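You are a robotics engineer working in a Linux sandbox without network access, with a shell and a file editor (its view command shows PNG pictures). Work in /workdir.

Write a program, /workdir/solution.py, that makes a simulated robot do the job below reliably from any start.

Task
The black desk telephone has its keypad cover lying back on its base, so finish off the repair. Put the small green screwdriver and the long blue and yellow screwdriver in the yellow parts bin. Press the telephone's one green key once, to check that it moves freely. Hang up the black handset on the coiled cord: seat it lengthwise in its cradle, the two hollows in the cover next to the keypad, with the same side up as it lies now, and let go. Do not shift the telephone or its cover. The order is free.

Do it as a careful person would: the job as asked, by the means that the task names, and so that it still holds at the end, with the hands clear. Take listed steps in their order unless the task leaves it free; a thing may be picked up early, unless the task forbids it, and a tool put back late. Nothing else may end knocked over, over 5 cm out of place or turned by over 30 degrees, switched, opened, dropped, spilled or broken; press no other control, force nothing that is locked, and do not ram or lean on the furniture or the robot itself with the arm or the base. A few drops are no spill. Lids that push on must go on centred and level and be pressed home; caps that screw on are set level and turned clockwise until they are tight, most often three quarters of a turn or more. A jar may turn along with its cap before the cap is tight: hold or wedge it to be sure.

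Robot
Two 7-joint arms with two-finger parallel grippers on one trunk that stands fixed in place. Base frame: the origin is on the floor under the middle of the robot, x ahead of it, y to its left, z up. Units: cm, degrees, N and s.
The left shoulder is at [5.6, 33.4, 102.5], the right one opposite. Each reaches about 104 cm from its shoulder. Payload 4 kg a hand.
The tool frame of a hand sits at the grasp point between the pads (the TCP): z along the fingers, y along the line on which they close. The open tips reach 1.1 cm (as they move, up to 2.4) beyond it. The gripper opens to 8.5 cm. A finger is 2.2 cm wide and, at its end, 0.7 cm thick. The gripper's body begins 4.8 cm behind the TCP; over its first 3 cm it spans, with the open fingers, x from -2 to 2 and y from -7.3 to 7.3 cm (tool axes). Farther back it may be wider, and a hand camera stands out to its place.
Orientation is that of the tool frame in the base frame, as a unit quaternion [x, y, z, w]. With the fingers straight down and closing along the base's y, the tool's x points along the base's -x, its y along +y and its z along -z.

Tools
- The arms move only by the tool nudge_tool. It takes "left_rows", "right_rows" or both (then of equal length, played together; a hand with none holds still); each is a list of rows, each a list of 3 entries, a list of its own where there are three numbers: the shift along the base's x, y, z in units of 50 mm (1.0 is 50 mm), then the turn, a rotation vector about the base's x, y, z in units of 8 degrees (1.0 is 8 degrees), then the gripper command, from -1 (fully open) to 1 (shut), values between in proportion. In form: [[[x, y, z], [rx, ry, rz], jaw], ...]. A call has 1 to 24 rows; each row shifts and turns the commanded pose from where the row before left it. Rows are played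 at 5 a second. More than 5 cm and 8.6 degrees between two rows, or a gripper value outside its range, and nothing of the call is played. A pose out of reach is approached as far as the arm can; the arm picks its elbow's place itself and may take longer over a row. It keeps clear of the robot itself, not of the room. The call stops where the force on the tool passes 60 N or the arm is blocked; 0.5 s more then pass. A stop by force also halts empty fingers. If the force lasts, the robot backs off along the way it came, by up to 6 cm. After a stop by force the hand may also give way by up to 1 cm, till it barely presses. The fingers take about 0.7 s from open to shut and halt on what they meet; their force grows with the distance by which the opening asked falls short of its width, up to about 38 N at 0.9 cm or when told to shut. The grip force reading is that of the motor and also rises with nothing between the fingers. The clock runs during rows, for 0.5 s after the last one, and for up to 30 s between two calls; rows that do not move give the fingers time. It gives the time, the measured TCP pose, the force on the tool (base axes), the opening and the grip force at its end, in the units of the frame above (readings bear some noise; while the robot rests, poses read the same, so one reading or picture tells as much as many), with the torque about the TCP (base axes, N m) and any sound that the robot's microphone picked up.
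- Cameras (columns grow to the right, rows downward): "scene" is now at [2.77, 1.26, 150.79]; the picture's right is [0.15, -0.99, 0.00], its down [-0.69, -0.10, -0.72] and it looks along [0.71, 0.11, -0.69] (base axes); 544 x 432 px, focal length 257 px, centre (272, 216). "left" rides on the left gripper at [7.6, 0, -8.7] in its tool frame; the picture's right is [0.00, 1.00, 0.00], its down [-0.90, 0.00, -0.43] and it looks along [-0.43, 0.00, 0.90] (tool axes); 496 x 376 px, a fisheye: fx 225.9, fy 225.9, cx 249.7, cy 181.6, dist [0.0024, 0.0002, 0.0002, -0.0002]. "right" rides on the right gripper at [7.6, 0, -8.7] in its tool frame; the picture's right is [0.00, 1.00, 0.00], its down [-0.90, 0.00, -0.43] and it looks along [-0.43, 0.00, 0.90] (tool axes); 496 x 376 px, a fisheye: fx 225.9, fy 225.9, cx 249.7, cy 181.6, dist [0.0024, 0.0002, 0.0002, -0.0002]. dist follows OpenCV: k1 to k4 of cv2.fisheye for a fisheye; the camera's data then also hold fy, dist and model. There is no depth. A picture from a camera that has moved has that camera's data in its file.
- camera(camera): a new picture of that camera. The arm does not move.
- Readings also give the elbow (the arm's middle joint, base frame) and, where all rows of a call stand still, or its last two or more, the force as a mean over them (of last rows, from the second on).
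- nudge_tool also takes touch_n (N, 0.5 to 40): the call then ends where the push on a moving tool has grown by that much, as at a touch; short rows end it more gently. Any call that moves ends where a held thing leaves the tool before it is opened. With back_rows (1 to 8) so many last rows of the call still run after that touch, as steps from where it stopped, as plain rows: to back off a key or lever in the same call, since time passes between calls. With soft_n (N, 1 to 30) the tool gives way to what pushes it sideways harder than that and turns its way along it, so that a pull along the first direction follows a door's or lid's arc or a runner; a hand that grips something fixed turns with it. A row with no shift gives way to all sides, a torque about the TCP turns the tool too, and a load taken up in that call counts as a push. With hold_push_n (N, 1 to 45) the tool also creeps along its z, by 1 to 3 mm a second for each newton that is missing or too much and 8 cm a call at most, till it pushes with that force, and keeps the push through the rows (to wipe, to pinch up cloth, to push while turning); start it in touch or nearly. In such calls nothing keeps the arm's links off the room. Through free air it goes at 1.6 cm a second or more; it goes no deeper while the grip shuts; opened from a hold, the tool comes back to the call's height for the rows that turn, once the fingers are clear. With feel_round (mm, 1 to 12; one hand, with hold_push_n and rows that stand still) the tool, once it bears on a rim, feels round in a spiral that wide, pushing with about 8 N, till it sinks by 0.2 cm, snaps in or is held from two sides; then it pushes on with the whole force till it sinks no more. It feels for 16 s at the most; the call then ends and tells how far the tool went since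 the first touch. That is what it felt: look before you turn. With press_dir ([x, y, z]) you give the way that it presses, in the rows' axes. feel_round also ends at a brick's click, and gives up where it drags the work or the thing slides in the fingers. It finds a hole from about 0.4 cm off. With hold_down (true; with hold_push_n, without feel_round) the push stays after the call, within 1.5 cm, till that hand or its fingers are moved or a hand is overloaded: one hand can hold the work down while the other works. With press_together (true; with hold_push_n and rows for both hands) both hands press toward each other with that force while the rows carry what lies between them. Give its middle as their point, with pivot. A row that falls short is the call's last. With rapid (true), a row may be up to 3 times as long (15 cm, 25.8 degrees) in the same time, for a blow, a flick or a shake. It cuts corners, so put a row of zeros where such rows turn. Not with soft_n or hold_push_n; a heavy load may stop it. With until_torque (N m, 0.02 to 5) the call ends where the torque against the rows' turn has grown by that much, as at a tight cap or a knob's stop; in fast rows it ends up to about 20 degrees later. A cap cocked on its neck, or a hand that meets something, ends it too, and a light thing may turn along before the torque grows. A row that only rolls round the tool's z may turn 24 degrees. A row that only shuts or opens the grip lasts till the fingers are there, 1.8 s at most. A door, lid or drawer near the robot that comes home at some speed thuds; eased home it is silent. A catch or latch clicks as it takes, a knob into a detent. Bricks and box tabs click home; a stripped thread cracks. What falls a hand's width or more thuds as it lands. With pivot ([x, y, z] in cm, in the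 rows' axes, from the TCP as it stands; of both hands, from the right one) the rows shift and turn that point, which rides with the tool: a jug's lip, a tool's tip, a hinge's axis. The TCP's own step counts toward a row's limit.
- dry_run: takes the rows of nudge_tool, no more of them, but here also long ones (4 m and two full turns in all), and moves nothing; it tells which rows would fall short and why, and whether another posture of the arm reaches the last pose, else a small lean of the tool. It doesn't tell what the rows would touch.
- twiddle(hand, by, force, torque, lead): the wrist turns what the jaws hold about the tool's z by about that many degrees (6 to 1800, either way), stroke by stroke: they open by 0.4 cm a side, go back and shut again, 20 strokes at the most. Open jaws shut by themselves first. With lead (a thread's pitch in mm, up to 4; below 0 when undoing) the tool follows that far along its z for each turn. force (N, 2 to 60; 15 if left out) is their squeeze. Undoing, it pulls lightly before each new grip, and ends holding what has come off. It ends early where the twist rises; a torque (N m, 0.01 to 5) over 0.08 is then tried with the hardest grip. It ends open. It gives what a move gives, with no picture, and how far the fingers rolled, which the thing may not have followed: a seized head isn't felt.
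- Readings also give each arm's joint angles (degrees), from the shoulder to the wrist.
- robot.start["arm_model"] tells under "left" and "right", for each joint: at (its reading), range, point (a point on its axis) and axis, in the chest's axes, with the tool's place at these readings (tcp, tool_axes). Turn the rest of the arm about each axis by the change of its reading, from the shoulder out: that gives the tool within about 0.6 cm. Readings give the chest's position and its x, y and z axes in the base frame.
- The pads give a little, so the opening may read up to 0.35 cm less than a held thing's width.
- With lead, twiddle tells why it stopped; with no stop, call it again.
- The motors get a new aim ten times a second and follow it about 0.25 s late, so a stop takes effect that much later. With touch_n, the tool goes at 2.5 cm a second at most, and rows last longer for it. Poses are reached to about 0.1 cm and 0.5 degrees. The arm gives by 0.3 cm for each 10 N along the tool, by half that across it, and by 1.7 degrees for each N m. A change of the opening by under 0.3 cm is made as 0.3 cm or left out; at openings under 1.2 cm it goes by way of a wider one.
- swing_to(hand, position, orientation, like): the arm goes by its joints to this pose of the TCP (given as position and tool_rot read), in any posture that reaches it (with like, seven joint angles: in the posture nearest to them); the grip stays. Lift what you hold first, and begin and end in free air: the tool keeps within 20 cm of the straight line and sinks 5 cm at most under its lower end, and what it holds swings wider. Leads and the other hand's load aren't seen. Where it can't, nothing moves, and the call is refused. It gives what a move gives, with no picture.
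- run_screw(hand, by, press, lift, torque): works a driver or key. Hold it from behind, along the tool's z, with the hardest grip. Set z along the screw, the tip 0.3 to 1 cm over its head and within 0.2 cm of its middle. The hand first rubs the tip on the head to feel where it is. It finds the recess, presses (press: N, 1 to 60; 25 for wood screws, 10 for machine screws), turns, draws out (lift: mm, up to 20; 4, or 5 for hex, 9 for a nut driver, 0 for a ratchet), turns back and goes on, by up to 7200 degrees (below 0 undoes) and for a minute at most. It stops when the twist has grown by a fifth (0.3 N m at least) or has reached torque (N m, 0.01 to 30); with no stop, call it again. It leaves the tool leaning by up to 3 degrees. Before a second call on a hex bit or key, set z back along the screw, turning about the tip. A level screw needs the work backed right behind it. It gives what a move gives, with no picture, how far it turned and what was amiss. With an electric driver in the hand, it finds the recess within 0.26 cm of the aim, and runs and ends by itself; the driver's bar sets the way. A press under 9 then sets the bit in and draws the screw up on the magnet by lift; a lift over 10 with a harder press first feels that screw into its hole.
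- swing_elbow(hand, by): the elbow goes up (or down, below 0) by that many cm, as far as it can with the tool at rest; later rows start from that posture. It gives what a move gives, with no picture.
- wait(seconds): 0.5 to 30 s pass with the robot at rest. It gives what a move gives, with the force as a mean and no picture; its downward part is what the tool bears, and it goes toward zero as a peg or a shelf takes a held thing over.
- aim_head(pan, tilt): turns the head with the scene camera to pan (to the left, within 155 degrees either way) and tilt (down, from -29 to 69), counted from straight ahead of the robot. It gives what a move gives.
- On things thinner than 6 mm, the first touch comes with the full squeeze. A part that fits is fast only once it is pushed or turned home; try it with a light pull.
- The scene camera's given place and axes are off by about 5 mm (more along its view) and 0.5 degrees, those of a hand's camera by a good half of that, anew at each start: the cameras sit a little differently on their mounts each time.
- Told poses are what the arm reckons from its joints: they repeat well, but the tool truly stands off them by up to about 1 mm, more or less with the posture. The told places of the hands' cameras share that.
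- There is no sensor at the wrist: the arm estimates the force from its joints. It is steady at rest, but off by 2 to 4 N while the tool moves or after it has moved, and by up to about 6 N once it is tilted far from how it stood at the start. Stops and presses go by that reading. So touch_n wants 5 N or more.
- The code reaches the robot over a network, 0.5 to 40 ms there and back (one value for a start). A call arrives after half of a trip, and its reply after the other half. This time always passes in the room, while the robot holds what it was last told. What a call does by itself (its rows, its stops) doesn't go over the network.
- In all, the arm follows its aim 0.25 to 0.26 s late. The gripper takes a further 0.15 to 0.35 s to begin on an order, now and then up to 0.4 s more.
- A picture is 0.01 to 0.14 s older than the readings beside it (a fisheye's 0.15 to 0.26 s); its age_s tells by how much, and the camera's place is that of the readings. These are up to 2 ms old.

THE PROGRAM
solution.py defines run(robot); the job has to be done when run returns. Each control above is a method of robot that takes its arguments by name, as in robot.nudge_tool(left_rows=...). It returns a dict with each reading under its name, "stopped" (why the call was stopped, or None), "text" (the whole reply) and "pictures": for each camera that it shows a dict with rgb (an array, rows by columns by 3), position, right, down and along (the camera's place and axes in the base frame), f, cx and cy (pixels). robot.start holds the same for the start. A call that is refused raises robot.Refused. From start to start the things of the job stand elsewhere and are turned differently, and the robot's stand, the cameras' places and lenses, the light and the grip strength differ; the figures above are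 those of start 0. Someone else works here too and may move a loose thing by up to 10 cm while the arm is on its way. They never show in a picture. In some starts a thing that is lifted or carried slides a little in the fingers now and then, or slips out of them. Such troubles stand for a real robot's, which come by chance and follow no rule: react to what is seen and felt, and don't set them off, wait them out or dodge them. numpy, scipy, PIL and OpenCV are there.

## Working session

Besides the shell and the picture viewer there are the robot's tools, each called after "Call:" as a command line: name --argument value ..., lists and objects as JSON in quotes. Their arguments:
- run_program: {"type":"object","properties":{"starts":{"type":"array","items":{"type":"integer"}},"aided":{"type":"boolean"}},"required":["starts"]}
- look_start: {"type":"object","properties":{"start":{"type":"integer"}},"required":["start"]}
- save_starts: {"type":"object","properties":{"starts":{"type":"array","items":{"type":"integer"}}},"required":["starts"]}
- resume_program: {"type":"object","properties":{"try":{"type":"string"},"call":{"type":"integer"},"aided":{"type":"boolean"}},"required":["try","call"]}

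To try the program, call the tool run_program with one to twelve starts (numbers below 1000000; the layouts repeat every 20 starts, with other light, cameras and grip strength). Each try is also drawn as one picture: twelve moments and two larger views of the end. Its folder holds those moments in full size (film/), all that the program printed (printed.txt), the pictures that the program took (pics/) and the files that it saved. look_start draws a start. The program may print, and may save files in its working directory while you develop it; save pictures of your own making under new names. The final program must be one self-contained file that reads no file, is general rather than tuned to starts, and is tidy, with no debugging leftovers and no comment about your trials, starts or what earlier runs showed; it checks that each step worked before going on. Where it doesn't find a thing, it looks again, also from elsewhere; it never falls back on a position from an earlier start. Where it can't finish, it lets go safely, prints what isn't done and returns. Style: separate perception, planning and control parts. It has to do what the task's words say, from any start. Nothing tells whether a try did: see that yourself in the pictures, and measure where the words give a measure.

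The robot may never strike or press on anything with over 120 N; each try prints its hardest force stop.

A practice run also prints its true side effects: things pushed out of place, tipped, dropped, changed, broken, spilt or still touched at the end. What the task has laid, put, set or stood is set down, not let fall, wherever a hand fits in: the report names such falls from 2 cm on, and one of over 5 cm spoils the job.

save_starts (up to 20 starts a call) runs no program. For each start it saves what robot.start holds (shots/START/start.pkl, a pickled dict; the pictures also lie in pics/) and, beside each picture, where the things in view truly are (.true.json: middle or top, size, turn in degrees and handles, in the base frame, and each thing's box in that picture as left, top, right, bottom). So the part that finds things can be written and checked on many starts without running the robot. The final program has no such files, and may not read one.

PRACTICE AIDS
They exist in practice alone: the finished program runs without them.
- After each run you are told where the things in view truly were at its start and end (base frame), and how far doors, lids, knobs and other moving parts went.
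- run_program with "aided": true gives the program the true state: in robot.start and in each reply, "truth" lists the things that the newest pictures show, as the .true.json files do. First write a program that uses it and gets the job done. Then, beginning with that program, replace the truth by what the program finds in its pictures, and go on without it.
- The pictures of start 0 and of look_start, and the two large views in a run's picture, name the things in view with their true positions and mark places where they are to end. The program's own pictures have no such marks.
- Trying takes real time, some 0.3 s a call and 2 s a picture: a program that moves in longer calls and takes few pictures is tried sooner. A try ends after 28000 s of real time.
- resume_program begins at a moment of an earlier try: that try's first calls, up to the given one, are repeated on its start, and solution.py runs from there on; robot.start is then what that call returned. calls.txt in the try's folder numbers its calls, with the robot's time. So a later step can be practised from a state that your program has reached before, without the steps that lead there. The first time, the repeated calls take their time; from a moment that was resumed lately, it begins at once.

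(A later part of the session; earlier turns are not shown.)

View /workdir/view/a.png

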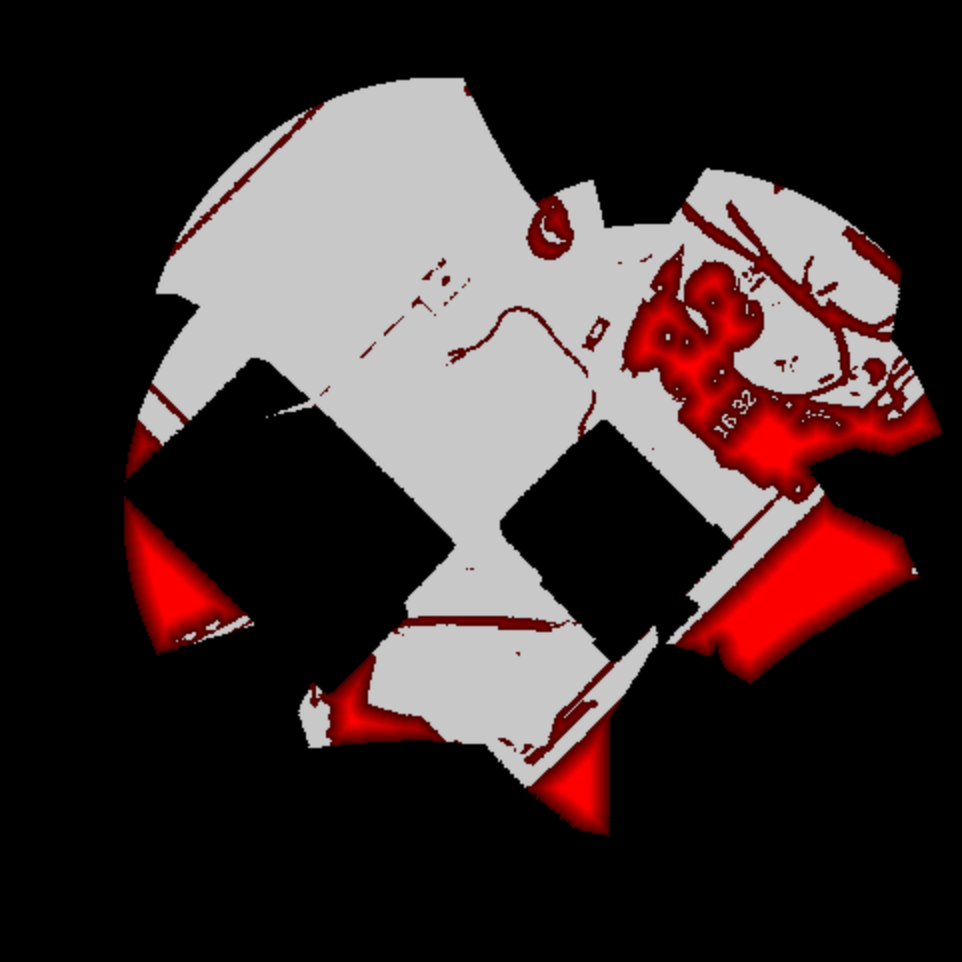

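```bash
cd /workdir && wc -l src/*.py && cat src/a_geometry.py src/b_shapes.py
```

```text
   96 src/a_geometry.py
  176 src/b_shapes.py
  450 src/c_perception.py
  346 src/d_planning.py
  150 src/e_control.py
  370 src/f_job.py
 1588 total
"""Finish the telephone repair: press the green key, stow both screwdrivers, hang up the handset.

The parts, in order: geometry, shapes, perception, planning, control and the job itself.
Lengths are in cm, angles in degrees, and a pose is a 4 x 4 matrix in the robot's base frame.
"""
import contextlib
import copy
import itertools
from dataclasses import dataclass
from functools import lru_cache

import cv2
import numpy as np
from numpy.linalg import inv, norm
from scipy import ndimage
from scipy.optimize import least_squares
from scipy.spatial.transform import Rotation

# ======================================================================================
# Geometry
# ======================================================================================


def shift(x=0.0, y=0.0, z=0.0):
    """The pose of a translation; arrays give a stack of poses."""
    offset = np.stack(np.broadcast_arrays(x, y, z), -1)
    pose = np.tile(np.eye(4), offset.shape[:-1] + (1, 1))
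    pose[..., :3, 3] = offset
    return pose


def turn(axis, degrees):
    """The pose of a rotation about "x", "y" or "z"; an array gives a stack of poses."""
    i, j = {"x": (1, 2), "y": (2, 0), "z": (0, 1)}[axis]
    angle = np.radians(degrees)
    pose = np.tile(np.eye(4), np.shape(angle) + (1, 1))
    pose[..., i, i] = pose[..., j, j] = np.cos(angle)
    pose[..., j, i], pose[..., i, j] = np.sin(angle), -np.sin(angle)
    return pose


def rigid(position, rotation):
    pose = shift(*position)
    pose[:3, :3] = rotation.as_matrix()
    return pose


def twist(values):
    """The pose of three shifts and a rotation vector."""
    return rigid(values[:3], Rotation.from_rotvec(values[3:], degrees=True))


def origin(pose):
    return pose[..., :3, 3]


def rotation_of(pose):
    return Rotation.from_matrix(pose[..., :3, :3])


def heading(pose):
    return np.degrees(np.arctan2(pose[..., 1, 0], pose[..., 0, 0]))


def mapped(pose, points):
    """Rows of points, taken from the frame of each pose to the frame around it."""
    return np.asarray(points, float) @ np.swapaxes(pose[..., :3, :3], -1, -2) + pose[..., None, :3, 3]


def apart(a, b):
    """The distance and the angle between two poses."""
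    return norm(origin(a) - origin(b)), np.degrees(rotation_of(inv(a) @ b).magnitude())


def wrapped(degrees):
    return (degrees + 180.0) % 360.0 - 180.0


def combinations(*choices):
    """Every combination of the choices, as one flat array for each."""
    return [grid.ravel() for grid in np.meshgrid(*choices, indexing="ij")]


def along_line(corners, step=1.0):
    """Points at most a step apart on the line through the corners."""
    corners = np.asarray(corners, float)
    pieces = [np.linspace(a, b, int(norm(b - a) / step) + 1, endpoint=False)
              for a, b in zip(corners, corners[1:])]
    return np.vstack(pieces + [corners[-1:]])


def tool_pose(position, yaw, lean=0.0, roll=0.0):
    """Fingers down, the camera's side toward yaw, the tips swung toward that side by lean."""
    return shift(*position) @ turn("z", yaw) @ turn("x", roll) @ turn("y", -lean) @ turn("x", 180.0)


# ======================================================================================
# Shapes: what the hand and the things look like, each in its own frame
# ======================================================================================

TABLE = 75.0
WIDE_OPEN = 8.5
CAMERA_MOUNT = shift(7.6, 0.0, -8.7) @ turn("y", -25.5) @ turn("z", 90.0)


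def finger_reach(opening):
    """How far the tips stand beyond the TCP."""
    return np.sqrt(5.75 ** 2 - (opening / 2 - 0.57) ** 2) - 3.3


def finger_outline(opening):
    """Corners (half thickness, y, z) along a finger's outside, from its pad to the palm."""
    pad, tip = opening / 2, finger_reach(opening)
    swing = np.radians(40.06) - np.arcsin((pad - 0.57) / 5.75)
    knuckle_y = 3.81 + 3.15 * np.cos(swing) + 0.41 * np.sin(swing)
    knuckle_z = -8.35 + 3.15 * np.sin(swing) - 0.41 * np.cos(swing)
    return np.array([(1.1, pad, tip), (1.1, pad + 0.75, tip), (1.1, pad + 0.8, tip - 2.6),
                     (1.5, pad + 3.15, tip - 4.7), (1.5, knuckle_y, knuckle_z + 0.4),
                     (1.5, knuckle_y, knuckle_z - 0.5), (1.5, 3.75, -9.3)])


def mirrored(points, sides=(1, -1)):
    return np.vstack([np.asarray(points) * (x, y, 1) for y in sides for x in (1, -1)])


@lru_cache(maxsize=None)
def hand_points(opening):
    """Points on the edges of the fingers, palm, wrist and cameras."""
    ring = np.radians(np.arange(0, 91, 30))
    rings = [np.c_[radius * np.cos(ring), radius * np.sin(ring), np.full(len(ring), z)]
             for radius, z in ((3.75, -9.5), (3.75, -12.0), (4.7, -14.0), (4.7, -17.0), (4.7, -21.0))]
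    boxes = [(6.6, 1.5, -9.6), (9.2, 1.5, -8.3), (10.2, 1.5, -10.4), (5.0, 1.5, -10.5),
             (-5.4, 2.0, -8.1), (-5.4, 2.0, -12.2), (-2.8, 2.0, -8.1), (7.5, 4.5, -14.0), (7.5, 4.5, -17.0)]
    return np.vstack([mirrored(along_line(finger_outline(opening), 1.2)), mirrored(np.vstack(rings)),
                      boxes, np.multiply(boxes, (1, -1, 1))])


def hand_pieces(opening):
    """The corners of convex pieces that cover what a hand's camera sees of its own hand."""
    outline = finger_outline(opening)
    _, pad, tip = outline[0]
    finger = (np.vstack([outline[:3], (1.1, pad, tip - 3.9)]),
              np.vstack([outline[2:], (1.95, pad + 0.1, tip - 4.1), (1.95, 0.7, -8.3)]))
    palm = mirrored([(2.0, 3.0, -5.7), (3.75, 3.75, -9.3)])
    return [mirrored(piece, (side,)) for piece in finger for side in (1, -1)] + [palm]


def corners_of(box):
    """The corners of a box, which is given by its lowest and its highest one."""
    return np.array(list(itertools.product(*np.transpose(box))))


@dataclass(eq=False)
class Shape:
    """A loose thing as a union of balls (x, y, z, radius), long in x.

    grips gives the places on that axis where it may be taken, the best first, and its width there.
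    """
    name: str
    colour: str
    body: np.ndarray
    width: float
    grips: dict
    rest_height: float
    droop: float

    @property
    def parts(self):
        return [self.body]

    @property
    def boxes(self):
        return [((part[:, :3] - part[:, 3:]).min(0), (part[:, :3] + part[:, 3:]).max(0)) for part in self.parts]

    @property
    def edges(self):
        """Points on the long edges of the boxes around it."""
        return np.vstack([along_line(ends, 2.0) for box in self.boxes for ends in zip(*np.split(corners_of(box), 2))])

    def lying(self, x, y, yaw, floor=TABLE):
        return shift(x, y, floor + self.rest_height) @ turn("z", yaw) @ turn("y", self.droop)

    def gaps(self, pose, eye, rays):
        """By how much each ray from the eye misses what has the thing's colour; negative where it hits."""
        centres = mapped(pose, self.body[:, :3]) - eye
        return (np.sqrt(np.maximum((centres ** 2).sum(1) - (rays @ centres.T) ** 2, 0)) - self.body[:, 3]).min(1)


@dataclass(eq=False)
class Screwdriver(Shape):
    """The body is the handle, whose cap and inlays have the trim colour; x runs toward the tip."""
    trim: str
    cap_edge: float
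    shaft: np.ndarray

    @property
    def parts(self):
        return [self.body, self.shaft]

    def gaps(self, pose, eye, rays):
        start, ways = mapped(inv(pose), [eye])[0], rays @ pose[:3, :3]
        across = norm(ways[:, 1:], axis=1)
        nearest = -(ways[:, 1:] @ start[1:]) / across
        depth = np.sqrt(np.maximum(self.body[0, 3] ** 2 + nearest ** 2 - start[1:] @ start[1:], 0))
        into_cap = (self.cap_edge - start[0]) * across - (nearest - depth) * ways[:, 0]
        return np.maximum(super().gaps(pose, eye, rays), into_cap)


def turned_profile(*profile):
    """Balls that fill a round part, from pairs (x, radius)."""
    x, radius = along_line(profile, 0.35).T
    return np.c_[x, 0 * x, 0 * x, radius]


def rounded_bar(radius, *sections):
    """Balls that fill a bar with rounded edges, from sections (x, half width, top, bottom)."""
    return np.array([(x, y, z, radius) for x, half, top, bottom in along_line(sections, 0.8)
                     for y in np.linspace(radius - half, half - radius, 5)
                     for z in np.linspace(top - radius, bottom + radius, 1 + int(top - bottom > 2.2 * radius))])


BLUE = Screwdriver("blue screwdriver", "blue",
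                   turned_profile((-9.6, 1.38), (-8.0, 1.34), (-5.5, 1.18), (-3.6, 0.96), (-2.54, 1.12)),
                   width=2.7, grips={-6.5: 2.75, -5.7: 2.7, -7.3: 2.8, 0.8: 0.6, 2.5: 0.6}, rest_height=0.9, droop=3.0,
                   trim="yellow", cap_edge=-9.95, shaft=turned_profile((-1.4, 0.3), (10.7, 0.3)))
GREEN = Screwdriver("green screwdriver", "green",
                    turned_profile((-5.25, 0.77), (-0.4, 0.77), (0.7, 0.5), (1.36, 0.53)),
                    width=1.55, grips=dict.fromkeys((-2.2, -1.2, -3.2, -4.2), 1.55), rest_height=0.63, droop=3.0,
                    trim="dark", cap_edge=-5.2, shaft=turned_profile((1.8, 0.15), (5.8, 0.15)))

# The handset's frame is in the middle of its bar; x runs toward the earpiece.
HANDSET = Shape("handset", "dark",
                rounded_bar(0.95, (-8.67, 2.03, -0.45, -2.57), (-7.45, 2.22, -0.05, -3.0), (-5.3, 2.24, 0.1, -2.8),
                            (-3.55, 2.13, 0.55, -1.35), (0.0, 2.1, 1.0, -0.9), (3.15, 2.18, 0.72, -1.4),
                            (5.0, 2.32, 0.36, -3.0), (7.75, 2.42, -0.23, -3.0), (8.62, 2.14, -0.42, -2.56)),
                width=4.4, grips={0.0: 4.4}, rest_height=3.0, droop=0.0)


class Bin:
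    """The bin's frame is on the table under its middle; y runs from its low front to its back."""
    name, colour = "parts bin", "yellow"
    HEIGHT, FRONT_HEIGHT, FLOOR = 12.5, 6.5, 0.3
    INNER_X, INNER_Y, LEDGE_Y = 6.95, 11.1, 10.2
    body = mirrored([(7.15, 11.3, 0.0), (7.5, 11.65, HEIGHT)])
    boxes = [((-7.5, -11.75, 0.0), (7.5, 11.75, HEIGHT))]

    def gaps(self, pose, eye, rays):
        corners = mapped(pose, self.body) - eye
        normals = np.array([np.cross(a, b) for a, b in itertools.permutations(corners, 2)])
        normals /= norm(normals, axis=1, keepdims=True)
        outward = normals[(normals @ corners.T < 1e-6).all(1)]
        return (rays @ outward.T).max(1) * norm(corners, axis=1).mean()


class Phone:
    """The telephone's frame is on the table under its cover's middle; y runs from the keys to the display."""
    name = "telephone"
    KEY_PLANE = shift(z=3.97) @ turn("x", 5.0)
    KEY_TRAVEL = 0.3
    # Each key's x, y, width and length in that plane; the green one comes first.
    KEYS = np.array([(6.31, -6.6, 1.93, 1.06)]
                    + [(x, y, 1.75, 1.27) for x in (-0.66, 1.57, 3.8) for y in (-6.7, -4.87, -3.03, -1.19)]
                    + [(6.31, y, 1.5, 0.82) for y in (-4.92, -3.59, -2.27, -0.94)])
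    GREEN_KEY = KEY_PLANE @ shift(*KEYS[0, :2])
    KEYPAD = KEY_PLANE @ shift(3.0, -3.8)
    # The pose of the handset in the cradle's two hollows.
    CRADLE = shift(-5.3, -1.15, 2.8) @ turn("x", 5.0) @ turn("z", 90.0) @ shift(z=HANDSET.rest_height)
    boxes = [((-8.75, -8.9, 0.0), (8.75, 9.1, 3.7)), ((-8.2, -0.8, 0.0), (8.2, 8.8, 4.5)),
             ((-8.8, -7.0, 0.0), (9.0, 11.4, 3.4))]


BIN, PHONE = Bin(), Phone()
```

```bash
cd /workdir && cat src/c_perception.py
```

```text
# ======================================================================================
# Perception: from pictures to the poses of things
# ======================================================================================

WORK_AREA = (62.0, 8.0, 60.0)  # x, y and radius of what the arms can reach on the table

# How far a thing may shift along and turn about each of its axes in a fit.
ON_TABLE = (3.0, 3.0, 0.0, 0.0, 0.0, 20.0)
IN_FINGERS = (1.5, 0.15, 0.4, 0.0, 3.0, 1.0)


def morphed(mask, operation, radius):
    disc = cv2.getStructuringElement(cv2.MORPH_ELLIPSE, (2 * radius + 1, 2 * radius + 1))
    return cv2.morphologyEx(mask.astype(np.uint8), operation, disc) > 0


def convex_patches(mask):
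    """Each patch of a mask, filled out to its convex hull."""
    filled = np.zeros(mask.shape, np.uint8)
    for contour in cv2.findContours(mask.astype(np.uint8), cv2.RETR_EXTERNAL, cv2.CHAIN_APPROX_SIMPLE)[0]:
        cv2.fillConvexPoly(filled, cv2.convexHull(contour), 1)
    return filled > 0


def plane_grid(frame, half, cell):
    """A square of points in a frame's xy plane; rows follow y and columns x."""
    steps = np.arange(-round(half / cell), round(half / cell) + 1) * cell
    x, y = np.meshgrid(steps, steps)
    return origin(frame) + x[..., None] * frame[:3, 0] + y[..., None] * frame[:3, 1]


class View:
    """A picture with its camera; blocked marks the pixels that are not to be used."""

    def __init__(self, picture, mount_error=np.eye(4)):
        axes = np.transpose([picture[name] for name in ("right", "down", "along")])
        self.told = rigid(picture["position"], Rotation.from_matrix(axes))
        self.pose = self.told @ mount_error
        self.eye = origin(self.pose)
        self.focal = np.array([picture["f"], picture.get("fy", picture["f"])])
        self.centre = np.array([picture["cx"], picture["cy"]])
        self.fisheye = np.r_[1.0, picture["dist"]] if picture.get("model") == "fisheye" else None
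        rgb = cv2.GaussianBlur(np.asarray(picture["rgb"], np.float32), (0, 0), 0.6)
        self.rgb = rgb / self.white(rgb)
        self.pixels = np.stack(np.indices(rgb.shape[:2])[::-1], -1)
        self.blocked = np.zeros(rgb.shape[:2], bool)
        self.area = WORK_AREA
        if self.fisheye is not None:
            self.blocked = norm(self.pixels - self.centre, axis=-1) > rgb.shape[1] / 2 - 8
            self.area = (*(self.eye + 15.0 * self.pose[:3, 2])[:2], 32.0)

    @staticmethod
    def white(rgb):
        """The colour of the white table, as the mean of the brighter among the nearly grey pixels."""
        level = rgb.max(-1)
        grey = (rgb.min(-1) > 0.78 * level) & (level > 90)
        if grey.mean() < 0.02:
            return np.percentile(level, 98)
        low, high = np.percentile(level[grey], (50, 85))
        return rgb[grey & (level >= low) & (level <= high)].mean(0)

    def project(self, points, pose=None):
        pose = self.pose if pose is None else pose
        local = (points - origin(pose)) @ pose[:3, :3]
        if self.fisheye is None:
            return self.centre + self.focal * local[..., :2] / np.maximum(local[..., 2:], 1e-3)
        radius = norm(local[..., :2], axis=-1, keepdims=True) + 1e-9
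        angle = np.arctan2(radius, local[..., 2:])
        return self.centre + self.focal * local[..., :2] * angle * np.polyval(self.fisheye[::-1], angle ** 2) / radius

    def rays(self, pixels):
        flat = (pixels - self.centre) / self.focal
        radius = norm(flat, axis=-1, keepdims=True) + 1e-9
        angle = np.arctan(radius) if self.fisheye is None else radius / np.polyval(self.fisheye[::-1], radius ** 2)
        return np.concatenate([flat / radius * np.sin(angle), np.cos(angle)], -1) @ self.pose[:3, :3].T

    def pixel_size(self, solid, pose):
        return norm(mapped(pose, solid.body[:, :3]).mean(0) - self.eye) / self.focal[0]

    def sample(self, image, points):
        """The image's values where a row or a grid of points shows; 0 beyond its border."""
        pixels = np.float32(self.project(points)).reshape(-1, points.shape[-2], 2)
        return cv2.remap(np.float32(image), pixels, None, cv2.INTER_LINEAR).reshape(points.shape[:-1])

    def covered(self, pieces):
        """The pixels behind convex pieces, each given by its corners."""
        mask = np.zeros(self.blocked.shape, np.uint8)
        for corners in pieces:
            edges = np.vstack([np.linspace(a, b, 7) for a, b in itertools.combinations(corners, 2)])
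            edges = edges[(edges - self.eye) @ self.pose[:3, 2] > 0]
            if len(edges):
                cv2.fillConvexPoly(mask, cv2.convexHull(np.int32(self.project(edges).clip(-1e4, 1e4))), 1)
        return morphed(mask, cv2.MORPH_DILATE, 4)

    def without(self, pieces):
        view = copy.copy(self)
        view.blocked = self.blocked | self.covered(pieces)
        return view

    def mask(self, colour):
        red, green, blue = np.moveaxis(self.rgb, -1, 0)
        level, spread = self.rgb.mean(-1), np.ptp(self.rgb, axis=-1)
        if colour == "yellow":
            mask = (green - blue > np.maximum(0.22 * red, 1.3 * (red - green)) + 0.015) & (green < 1.08 * red)
        elif colour == "blue":
            mask = blue - np.maximum(red, green) > np.maximum(0.3 * blue, 0.12)
        elif colour == "green":
            mask = green - np.maximum(red, blue) > np.maximum(0.17 * green, 0.045)
        elif colour == "white":
            surroundings = ndimage.grey_closing(level, 7)
            mask = (level > np.maximum(0.4, 0.85 * surroundings)) & (spread < 0.28 * level)
        else:
            mask = (level < 0.4) & (spread < 0.15)
        return mask & ~self.blocked


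def pieces_of(solid, pose):
    return [mapped(pose, corners_of(box)) for box in solid.boxes]


def matches(view, image, template, cell, height, area, yaws, count):
    """The places (x, y, yaw, score) where an image, seen from above, is most like a template."""
    flat = view.sample(image, plane_grid(shift(*area[:2], height), area[2], cell))
    middle, found = len(flat) // 2, []
    floor_of_contrast = np.float32(np.indices(flat.shape).sum(0) % 2 * 0.1)
    for yaw in yaws:
        turned = cv2.warpAffine(flat, cv2.getRotationMatrix2D((middle, middle), float(yaw), 1.0), flat.shape)
        scores = cv2.matchTemplate(turned + floor_of_contrast, template, cv2.TM_CCOEFF_NORMED)
        for _ in range(count):
            _, score, _, corner = cv2.minMaxLoc(scores)
            cv2.circle(scores, corner, min(template.shape), -1.0, -1)
            local = (np.add(corner, np.array(template.shape[::-1]) // 2) - middle) * cell
            found.append((*(area[:2] + turn("z", yaw)[:2, :2] @ local), yaw, score))
    kept = []
    for place in sorted(found, key=lambda place: -place[3]):
        if len(kept) < count and all(np.hypot(place[0] - x, place[1] - y) > 4 for x, y, *_ in kept):
            kept.append(place)
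    return kept


# ---- loose things and the bin: by their outlines ----


def silhouette(view, solid, pose):
    """The pixels of the solid's colour, with the marks on it filled in and thin lines left out."""
    mask, pixel = view.mask(solid.colour), view.pixel_size(solid, pose)
    if solid is HANDSET:
        return morphed(morphed(mask, cv2.MORPH_OPEN, int(0.6 / pixel) + 1), cv2.MORPH_CLOSE, 2)
    if isinstance(solid, Screwdriver):
        mask |= convex_patches(morphed(mask, cv2.MORPH_CLOSE, 2)) & view.mask(solid.trim)
    return ndimage.binary_fill_holes(morphed(mask, cv2.MORPH_CLOSE, int(0.4 / pixel) + 1))


def close_by(view, solid, pose, pixels, margin):
    """Which pixels look at most a margin past the ball around the solid."""
    points = mapped(pose, solid.body[:, :3])
    middle = points.mean(0)
    return norm(np.cross(view.rays(pixels), middle - view.eye), axis=-1) < norm(points - middle, axis=1).max() + margin


def fit_outline(view, solid, pose, freedom, reach=1.5):
    """Moves a solid till its outline lies on the edge of its colour, which is looked for within reach."""
    mask = silhouette(view, solid, pose)
    usable = ~morphed(view.blocked, cv2.MORPH_DILATE, 2)
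    inner, outer = [], []
    for step in ((0, 1), (0, -1), (1, 0), (-1, 0)):
        edge = view.pixels[mask & usable & ~ndimage.shift(mask, step, order=0, mode="nearest")]
        inner.append(edge)
        outer.append(edge - step[::-1])
    inner, outer = np.vstack(inner), np.vstack(outer)
    near = np.flatnonzero(close_by(view, solid, pose, inner, 2.0 + 2 * reach))
    inner, outer = (pixels[near[::len(near) // 800 + 1]] for pixels in (inner, outer))
    inner, outer, between = view.rays(inner), view.rays(outer), view.rays((inner + outer) / 2)

    free, pixel = np.flatnonzero(freedom), view.pixel_size(solid, pose)
    middle = shift(solid.body[:, 0].mean())

    def posed(values):
        motion = np.zeros(6)
        motion[free] = values[:-1] * np.take(freedom, free)
        return pose @ middle @ twist(motion) @ inv(middle)

    # The last value is by how much the colour spreads beyond the true outline.
    values = np.zeros(len(free) + 1)
    for band in np.geomspace(reach, max(0.2, 2 * pixel), 4):
        inside, outside = (solid.gaps(posed(values), view.eye, rays) for rays in (inner, outer))
        rays = between[(np.abs(inside) < band) & (outside > inside)]
        if len(rays) < 12:
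            break

        def errors(values, rays=rays, scale=band / 3):
            gaps = (solid.gaps(posed(values), view.eye, rays) - 0.3 * pixel * values[-1]) / scale
            return np.r_[np.sign(gaps) * np.sqrt(np.log1p(gaps ** 2)), values]

        values = least_squares(errors, values, diff_step=1e-3, max_nfev=15, xtol=1e-3).x
    return posed(values)


def agreement(view, solid, pose):
    """How well a solid fills a patch of its colour and no more, from 0 to 1; 0 if it is mostly hidden."""
    stride = 1 if view.fisheye is None else 2
    pixels = view.pixels[::stride, ::stride].reshape(-1, 2)
    column, row = pixels[close_by(view, solid, pose, pixels, 2.5)].T
    gaps, pixel = solid.gaps(pose, view.eye, view.rays(np.c_[column, row])), view.pixel_size(solid, pose)
    shown, coloured = ~view.blocked[row, column], silhouette(view, solid, pose)[row, column]
    inside, around = gaps < -0.5 * pixel, shown & (gaps > 0.1 + pixel) & (gaps < 0.6 + 2 * pixel)
    in_frame = view.sample(np.ones(view.blocked.shape), mapped(pose, solid.body[:, :3])).mean()
    if (inside & shown).sum() < 12 or in_frame * shown[inside].mean() < 0.3:
        return 0.0
    return max(coloured[inside & shown].mean() - coloured[around].sum() / max(around.sum(), 1), 0.0)


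def end_evidence(view, shape, pose):
    """How much speaks for a thing lying this way round: a screwdriver's cap, the handset's cord."""
    if shape is HANDSET:
        beyond = np.stack(combinations(np.arange(10.3, 12.5, 0.2), np.arange(-1.5, 1.6, 0.15), -2.2), -1)
        at_cord, at_ear = (view.sample(view.mask("dark"), mapped(pose, beyond * (side, 1, 1))).mean()
                           for side in (-1, 1))
        return np.clip(5 * (at_cord - at_ear), -1, 1)
    x, y = np.meshgrid(shape.cap_edge - np.arange(0.3, 1.2, 0.2), np.linspace(-0.3, 0.3, 5))
    cap = mapped(pose, np.stack([x, y, 0 * x + 0.7 * shape.body[0, 3]], -1))
    return view.sample(view.mask(shape.trim), cap).mean(0).max()


def refit_lying(view, shape, pose):
    """A lying thing's pose, fitted from a guess, and how well it agrees with the picture."""
    pose = fit_outline(view, shape, pose, ON_TABLE)
    pose = shape.lying(*origin(pose)[:2], heading(pose))
    return pose, agreement(view, shape, pose)


def detect_lying(view, shape, earlier=None):
    """The pose of a thing that lies on the table, or None; in doubt it points the way it did earlier."""
    cell, middle = shape.width / 9, shape.body[:, 0].mean()
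    grid = plane_grid(shift(middle), np.ptp(shape.body[:, 0]) / 2 + shape.width / 2 + 1.0, cell)
    grid = grid[np.abs(grid[:, 0, 1]) < shape.width / 2 + 1.0]
    template = np.float32((norm(grid[..., None, :2] - shape.body[:, :2], axis=-1) < shape.body[:, 3]).any(-1))
    centre = shape.lying(*view.area[:2], 0.0)
    image = view.mask("dark") if shape is HANDSET else silhouette(view, shape, centre)
    found = []
    for x, y, yaw, likeness in matches(view, image, template, cell, origin(centre)[2], view.area, range(0, 180, 10), 3):
        for way in (yaw, yaw + 180) if likeness > 0.5 else ():
            pose, fit = refit_lying(view, shape, shape.lying(x, y, way) @ shift(-middle))
            as_before = earlier is not None and apart(pose, earlier)[0] < 12 and apart(pose, earlier)[1] < 45
            found.append((likeness + fit + 0.3 * end_evidence(view, shape, pose) + 0.15 * as_before, pose))
    score, pose = max(found, key=lambda pair: pair[0], default=(0.0, None))
    return pose if score > 1.55 else None


def fit_held(view, shape, pose):
    """The pose of a thing that may have slid or pivoted in the fingers, or None if it does not show there."""
    middle = shift(shape.body[:, 0].mean())
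    found = []
    for slide, pitch in itertools.product((0.0, 2.5, -2.5), (0, 18, -18, 40, -40)):
        fitted = fit_outline(view, shape, pose @ middle @ shift(slide) @ turn("y", pitch) @ inv(middle), IN_FINGERS)
        found.append((agreement(view, shape, fitted) - 0.01 * abs(slide) - 0.001 * abs(pitch), fitted))
        if found[0][0] > 0.88:
            break
    score, pose = max(found, key=lambda pair: pair[0])
    return pose if score > 0.5 else None


def detect_bin(view, earlier=None):
    """The pose of the bin, or None; its front is the end with the label and the gap above it."""
    if earlier is not None:
        pose = fit_outline(view, BIN, earlier, ON_TABLE)
        if agreement(view, BIN, pose) > 0.8:
            return pose
    yellow = view.mask("yellow")
    labels, count = ndimage.label(morphed(yellow, cv2.MORPH_OPEN, 2))
    found = []
    for label in 1 + np.argsort(-np.bincount(labels.ravel(), minlength=count + 1)[1:])[:3]:
        ray = view.rays(view.pixels[labels == label].mean(0))
        x, y, _ = view.eye + ray * (TABLE + BIN.HEIGHT / 2 - view.eye[2]) / min(ray[2], -0.05)
        seen_area = (labels == label).sum() * view.pixel_size(BIN, shift(x, y, TABLE)) ** 2
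        if seen_area > 100 and np.hypot(x - view.area[0], y - view.area[1]) < view.area[2]:
            poses = [fit_outline(view, BIN, shift(x, y, TABLE) @ turn("z", yaw), ON_TABLE, 4.0)
                     for yaw in range(0, 180, 30)]
            found += [(agreement(view, BIN, pose), pose) for pose in poses]
    score, pose = max(found, key=lambda pair: pair[0], default=(0.0, None))
    if score < 0.7:
        return None
    ways = (pose, pose @ turn("z", 180.0))
    if earlier is not None:
        return min(ways, key=lambda way: apart(way, earlier)[1])
    front = np.stack(combinations(np.arange(-5, 5.1, 0.5), -11.6, np.arange(2, 11.6, 0.5)), -1)
    return max(ways, key=lambda way: view.sample(~yellow & ~view.blocked, mapped(way, front)).mean())


def showing_in_bin(view, shape, bin_pose):
    """Points of a screwdriver's handle on the bin's floor; none if too little of it shows."""
    cell = 0.2
    grid = plane_grid(shift(z=BIN.FLOOR + shape.rest_height), BIN.INNER_Y, cell)
    points = mapped(bin_pose, grid[np.abs(grid[..., 0]) < BIN.INNER_X])
    points = points[view.sample(view.mask(shape.colour), points) > 0.5]
    return points[::8] if len(points) * cell ** 2 > shape.width else points[:0]


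# ---- the telephone: by its keys ----


def keypad_template(cell):
    """The brightness of the telephone's cover, seen from above."""
    x, y, _ = np.moveaxis(plane_grid(np.eye(4), round(8.4 / cell) * cell, cell / 3), -1, 0)
    picture = np.full(x.shape, 0.2, np.float32)
    patches = [(3.1, 1.85, 9.2, 3.3, 0.7), (3.1, 6.0, 9.2, 5.0, 0.4), (3.1, 5.6, 7.4, 3.0, 0.85),
               (-5.1, -3.0, 1.6, 1.0, 0.9)] + [(*key, 0.85) for key in PHONE.KEYS]
    for middle_x, middle_y, width, length, level in patches:
        picture[(np.abs(x - middle_x) < width / 2) & (np.abs(y - middle_y) < length / 2)] = level
    return cv2.blur(picture, (3, 3))[::3, ::3].copy()


def detect_phone(view):
    """The rough pose of the telephone, or None; from close by, its keys must show one by one."""
    level = np.where(view.blocked, 0.3, np.minimum(view.rgb.max(-1), 1.0))
    height = TABLE + origin(PHONE.KEYPAD)[2]
    x, y, yaw, _ = matches(view, level, keypad_template(0.4), 0.4, height, view.area, range(0, 360, 8), 1)[0]
    x, y, yaw, score = matches(view, level, keypad_template(0.2), 0.2, height, (x, y, 11.0), yaw + np.arange(-8, 9), 1)[0]
    pose = shift(x, y, TABLE) @ turn("z", yaw)
    return pose if score > 0.5 and (view.fisheye is None or key_pixels(view, pose)) else None


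def key_pixels(view, phone):
    """The pixel of each key's middle, by its number, for the keys that show whole; empty if they are few."""
    cell = 0.04
    grid = plane_grid(phone @ PHONE.KEYPAD, 5.6, cell)
    level, hidden = view.sample(view.rgb.max(-1), grid), view.sample(~view.blocked, grid) < 0.99
    low, high = np.percentile(level, (15, 92))
    bright = morphed(level > low + 0.42 * (high - low), cv2.MORPH_CLOSE, 2)
    labels, count = ndimage.label(morphed(ndimage.binary_fill_holes(bright), cv2.MORPH_OPEN, 2))
    found = {}
    for label in range(1, count + 1):
        key = convex_patches(labels == label)
        middle = grid[key].mean(0)
        offsets = norm(PHONE.KEYS[:, :2] - mapped(inv(phone @ PHONE.KEY_PLANE), [middle])[0, :2], axis=1)
        number = np.argmin(offsets)
        share = key.sum() * cell ** 2 / PHONE.KEYS[number, 2:].prod()
        if offsets[number] < 0.6 and 0.7 < share < 1.3 and not hidden[morphed(key, cv2.MORPH_DILATE, 3)].any():
            found[number] = view.project(middle)
    return found if len(found) >= 8 else {}


def fit_keypad(sightings, phone):
    """The telephone's pose, and how each hand's camera sits off its told place, from (side, view, key pixels)."""
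    sides = sorted({side for side, *_ in sightings})
    keys = mapped(PHONE.KEY_PLANE, PHONE.KEYS[:, :3] * (1, 1, 0))

    def unpack(values):
        mount_errors = {side: twist(row * (0.2, 0.2, 0.35, 0.3, 0.3, 0.3))
                        for side, row in zip(sides, values[3:].reshape(-1, 6))}
        return phone @ shift(*values[:2]) @ turn("z", 5 * values[2]), mount_errors

    def errors(values):
        pose, mount_errors = unpack(values)
        offsets = [view.project(mapped(pose, keys[list(pixels)]), view.told @ mount_errors[side]) - list(pixels.values())
                   for side, view, pixels in sightings]
        return np.r_[np.concatenate(offsets).ravel() / 0.7, values]

    return unpack(least_squares(errors, np.zeros(3 + 6 * len(sides)), loss="soft_l1").x)


def shows_hung_up(view, phone):
    """Whether the handset's mouth end stands out over the telephone's front, as it does from the cradle."""
    end = np.stack(combinations(np.arange(-8.8, -7.5, 0.2), np.arange(-1.2, 1.3, 0.2), -0.3), -1)
    cradle = phone @ PHONE.CRADLE
    return view.sample(view.mask("dark"), mapped(cradle, end)).mean() > 0.8 and bool(key_pixels(view, phone))


# ---- everything together ----


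class Clutter:
    """A map of where the table is bare, each cell from the picture that shows it best."""
    CELL, HEIGHT = 0.25, 5.5

    def __init__(self):
        self.grid = plane_grid(shift(*WORK_AREA[:2], TABLE), WORK_AREA[2], self.CELL)
        self.blur = np.full(self.grid.shape[:2], 60.0)
        self.bare, self.taken = np.zeros((2, *self.blur.shape), bool)
        self.rooms, self.heights = np.zeros((2, *self.blur.shape))

    def add(self, view, known_pieces):
        """Takes in a picture; the table counts as bare under the known loose things."""
        blur = ((self.grid - view.eye) ** 2).sum(-1) / (view.eye[2] - TABLE)
        better = (blur < 1.3 * self.blur) & (view.sample(~view.blocked, self.grid) > 0.99)
        bare = view.sample(view.mask("white") | view.covered(known_pieces), self.grid) > 0.5
        self.blur[better] = np.minimum(self.blur, blur)[better]
        self.bare[better], self.taken[better] = bare[better], ~bare[better]
        self.rooms = ndimage.distance_transform_edt(self.bare) * self.CELL
        self.heights = np.minimum(2.0 * ndimage.distance_transform_edt(self.taken) * self.CELL, self.HEIGHT)

    def cells(self, points):
        index = np.rint((points[..., :2] - self.grid[0, 0, :2]) / self.CELL).astype(int).clip(0, len(self.grid) - 1)
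        return index[..., 1], index[..., 0]

    def room(self, points):
        """How far the table is bare around each point."""
        return self.rooms[self.cells(points)]

    def top(self, points):
        """How high something may stand at each point, judged by how wide it is."""
        return TABLE + self.heights[self.cells(points)]


class Scene:
    """What is known of the bench: the poses of the things on it and the clutter between them."""

    def __init__(self):
        self.poses, self.in_bin, self.sightings = {}, {}, []
        self.clutter = Clutter()

    def pieces(self, *solids):
        return [piece for solid in solids if solid in self.poses for piece in pieces_of(solid, self.poses[solid])]

    def locate(self, view, solid):
        """Looks for a thing in a picture and keeps its pose; returns whether it shows."""
        if solid is PHONE:
            pose = detect_phone(view)
        elif solid is BIN:
            pose = detect_bin(view, self.poses.get(BIN))
        else:
            view = view.without(self.pieces(PHONE)) if solid is HANDSET else view
            pose = detect_lying(view, solid, self.poses.get(solid))
        if pose is not None:
            self.poses[solid] = pose
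        return pose is not None

    def map_clutter(self, view):
        self.clutter.add(view.without(self.pieces(PHONE, BIN)), self.pieces(BLUE, GREEN, HANDSET))

    def measure_keypad(self, side, view):
        """Refines the telephone's pose by a hand's picture; returns the cameras' mount errors, or None."""
        phone = self.poses[PHONE]
        pixels = key_pixels(view, phone) if self.sightings else {}
        if not pixels:
            phone = detect_phone(view)
            if phone is None:
                return None
            pixels = key_pixels(view, phone)
            if apart(phone, self.poses[PHONE])[0] > 1.5:
                self.sightings.clear()
        self.sightings.append((side, view, pixels))
        self.poses[PHONE], mount_errors = fit_keypad(self.sightings, phone)
        return mount_errors

    def look_into_bin(self, view):
        self.in_bin = {shape: points for shape in (BLUE, GREEN)
                       if len(points := showing_in_bin(view, shape, self.poses[BIN]))}
```

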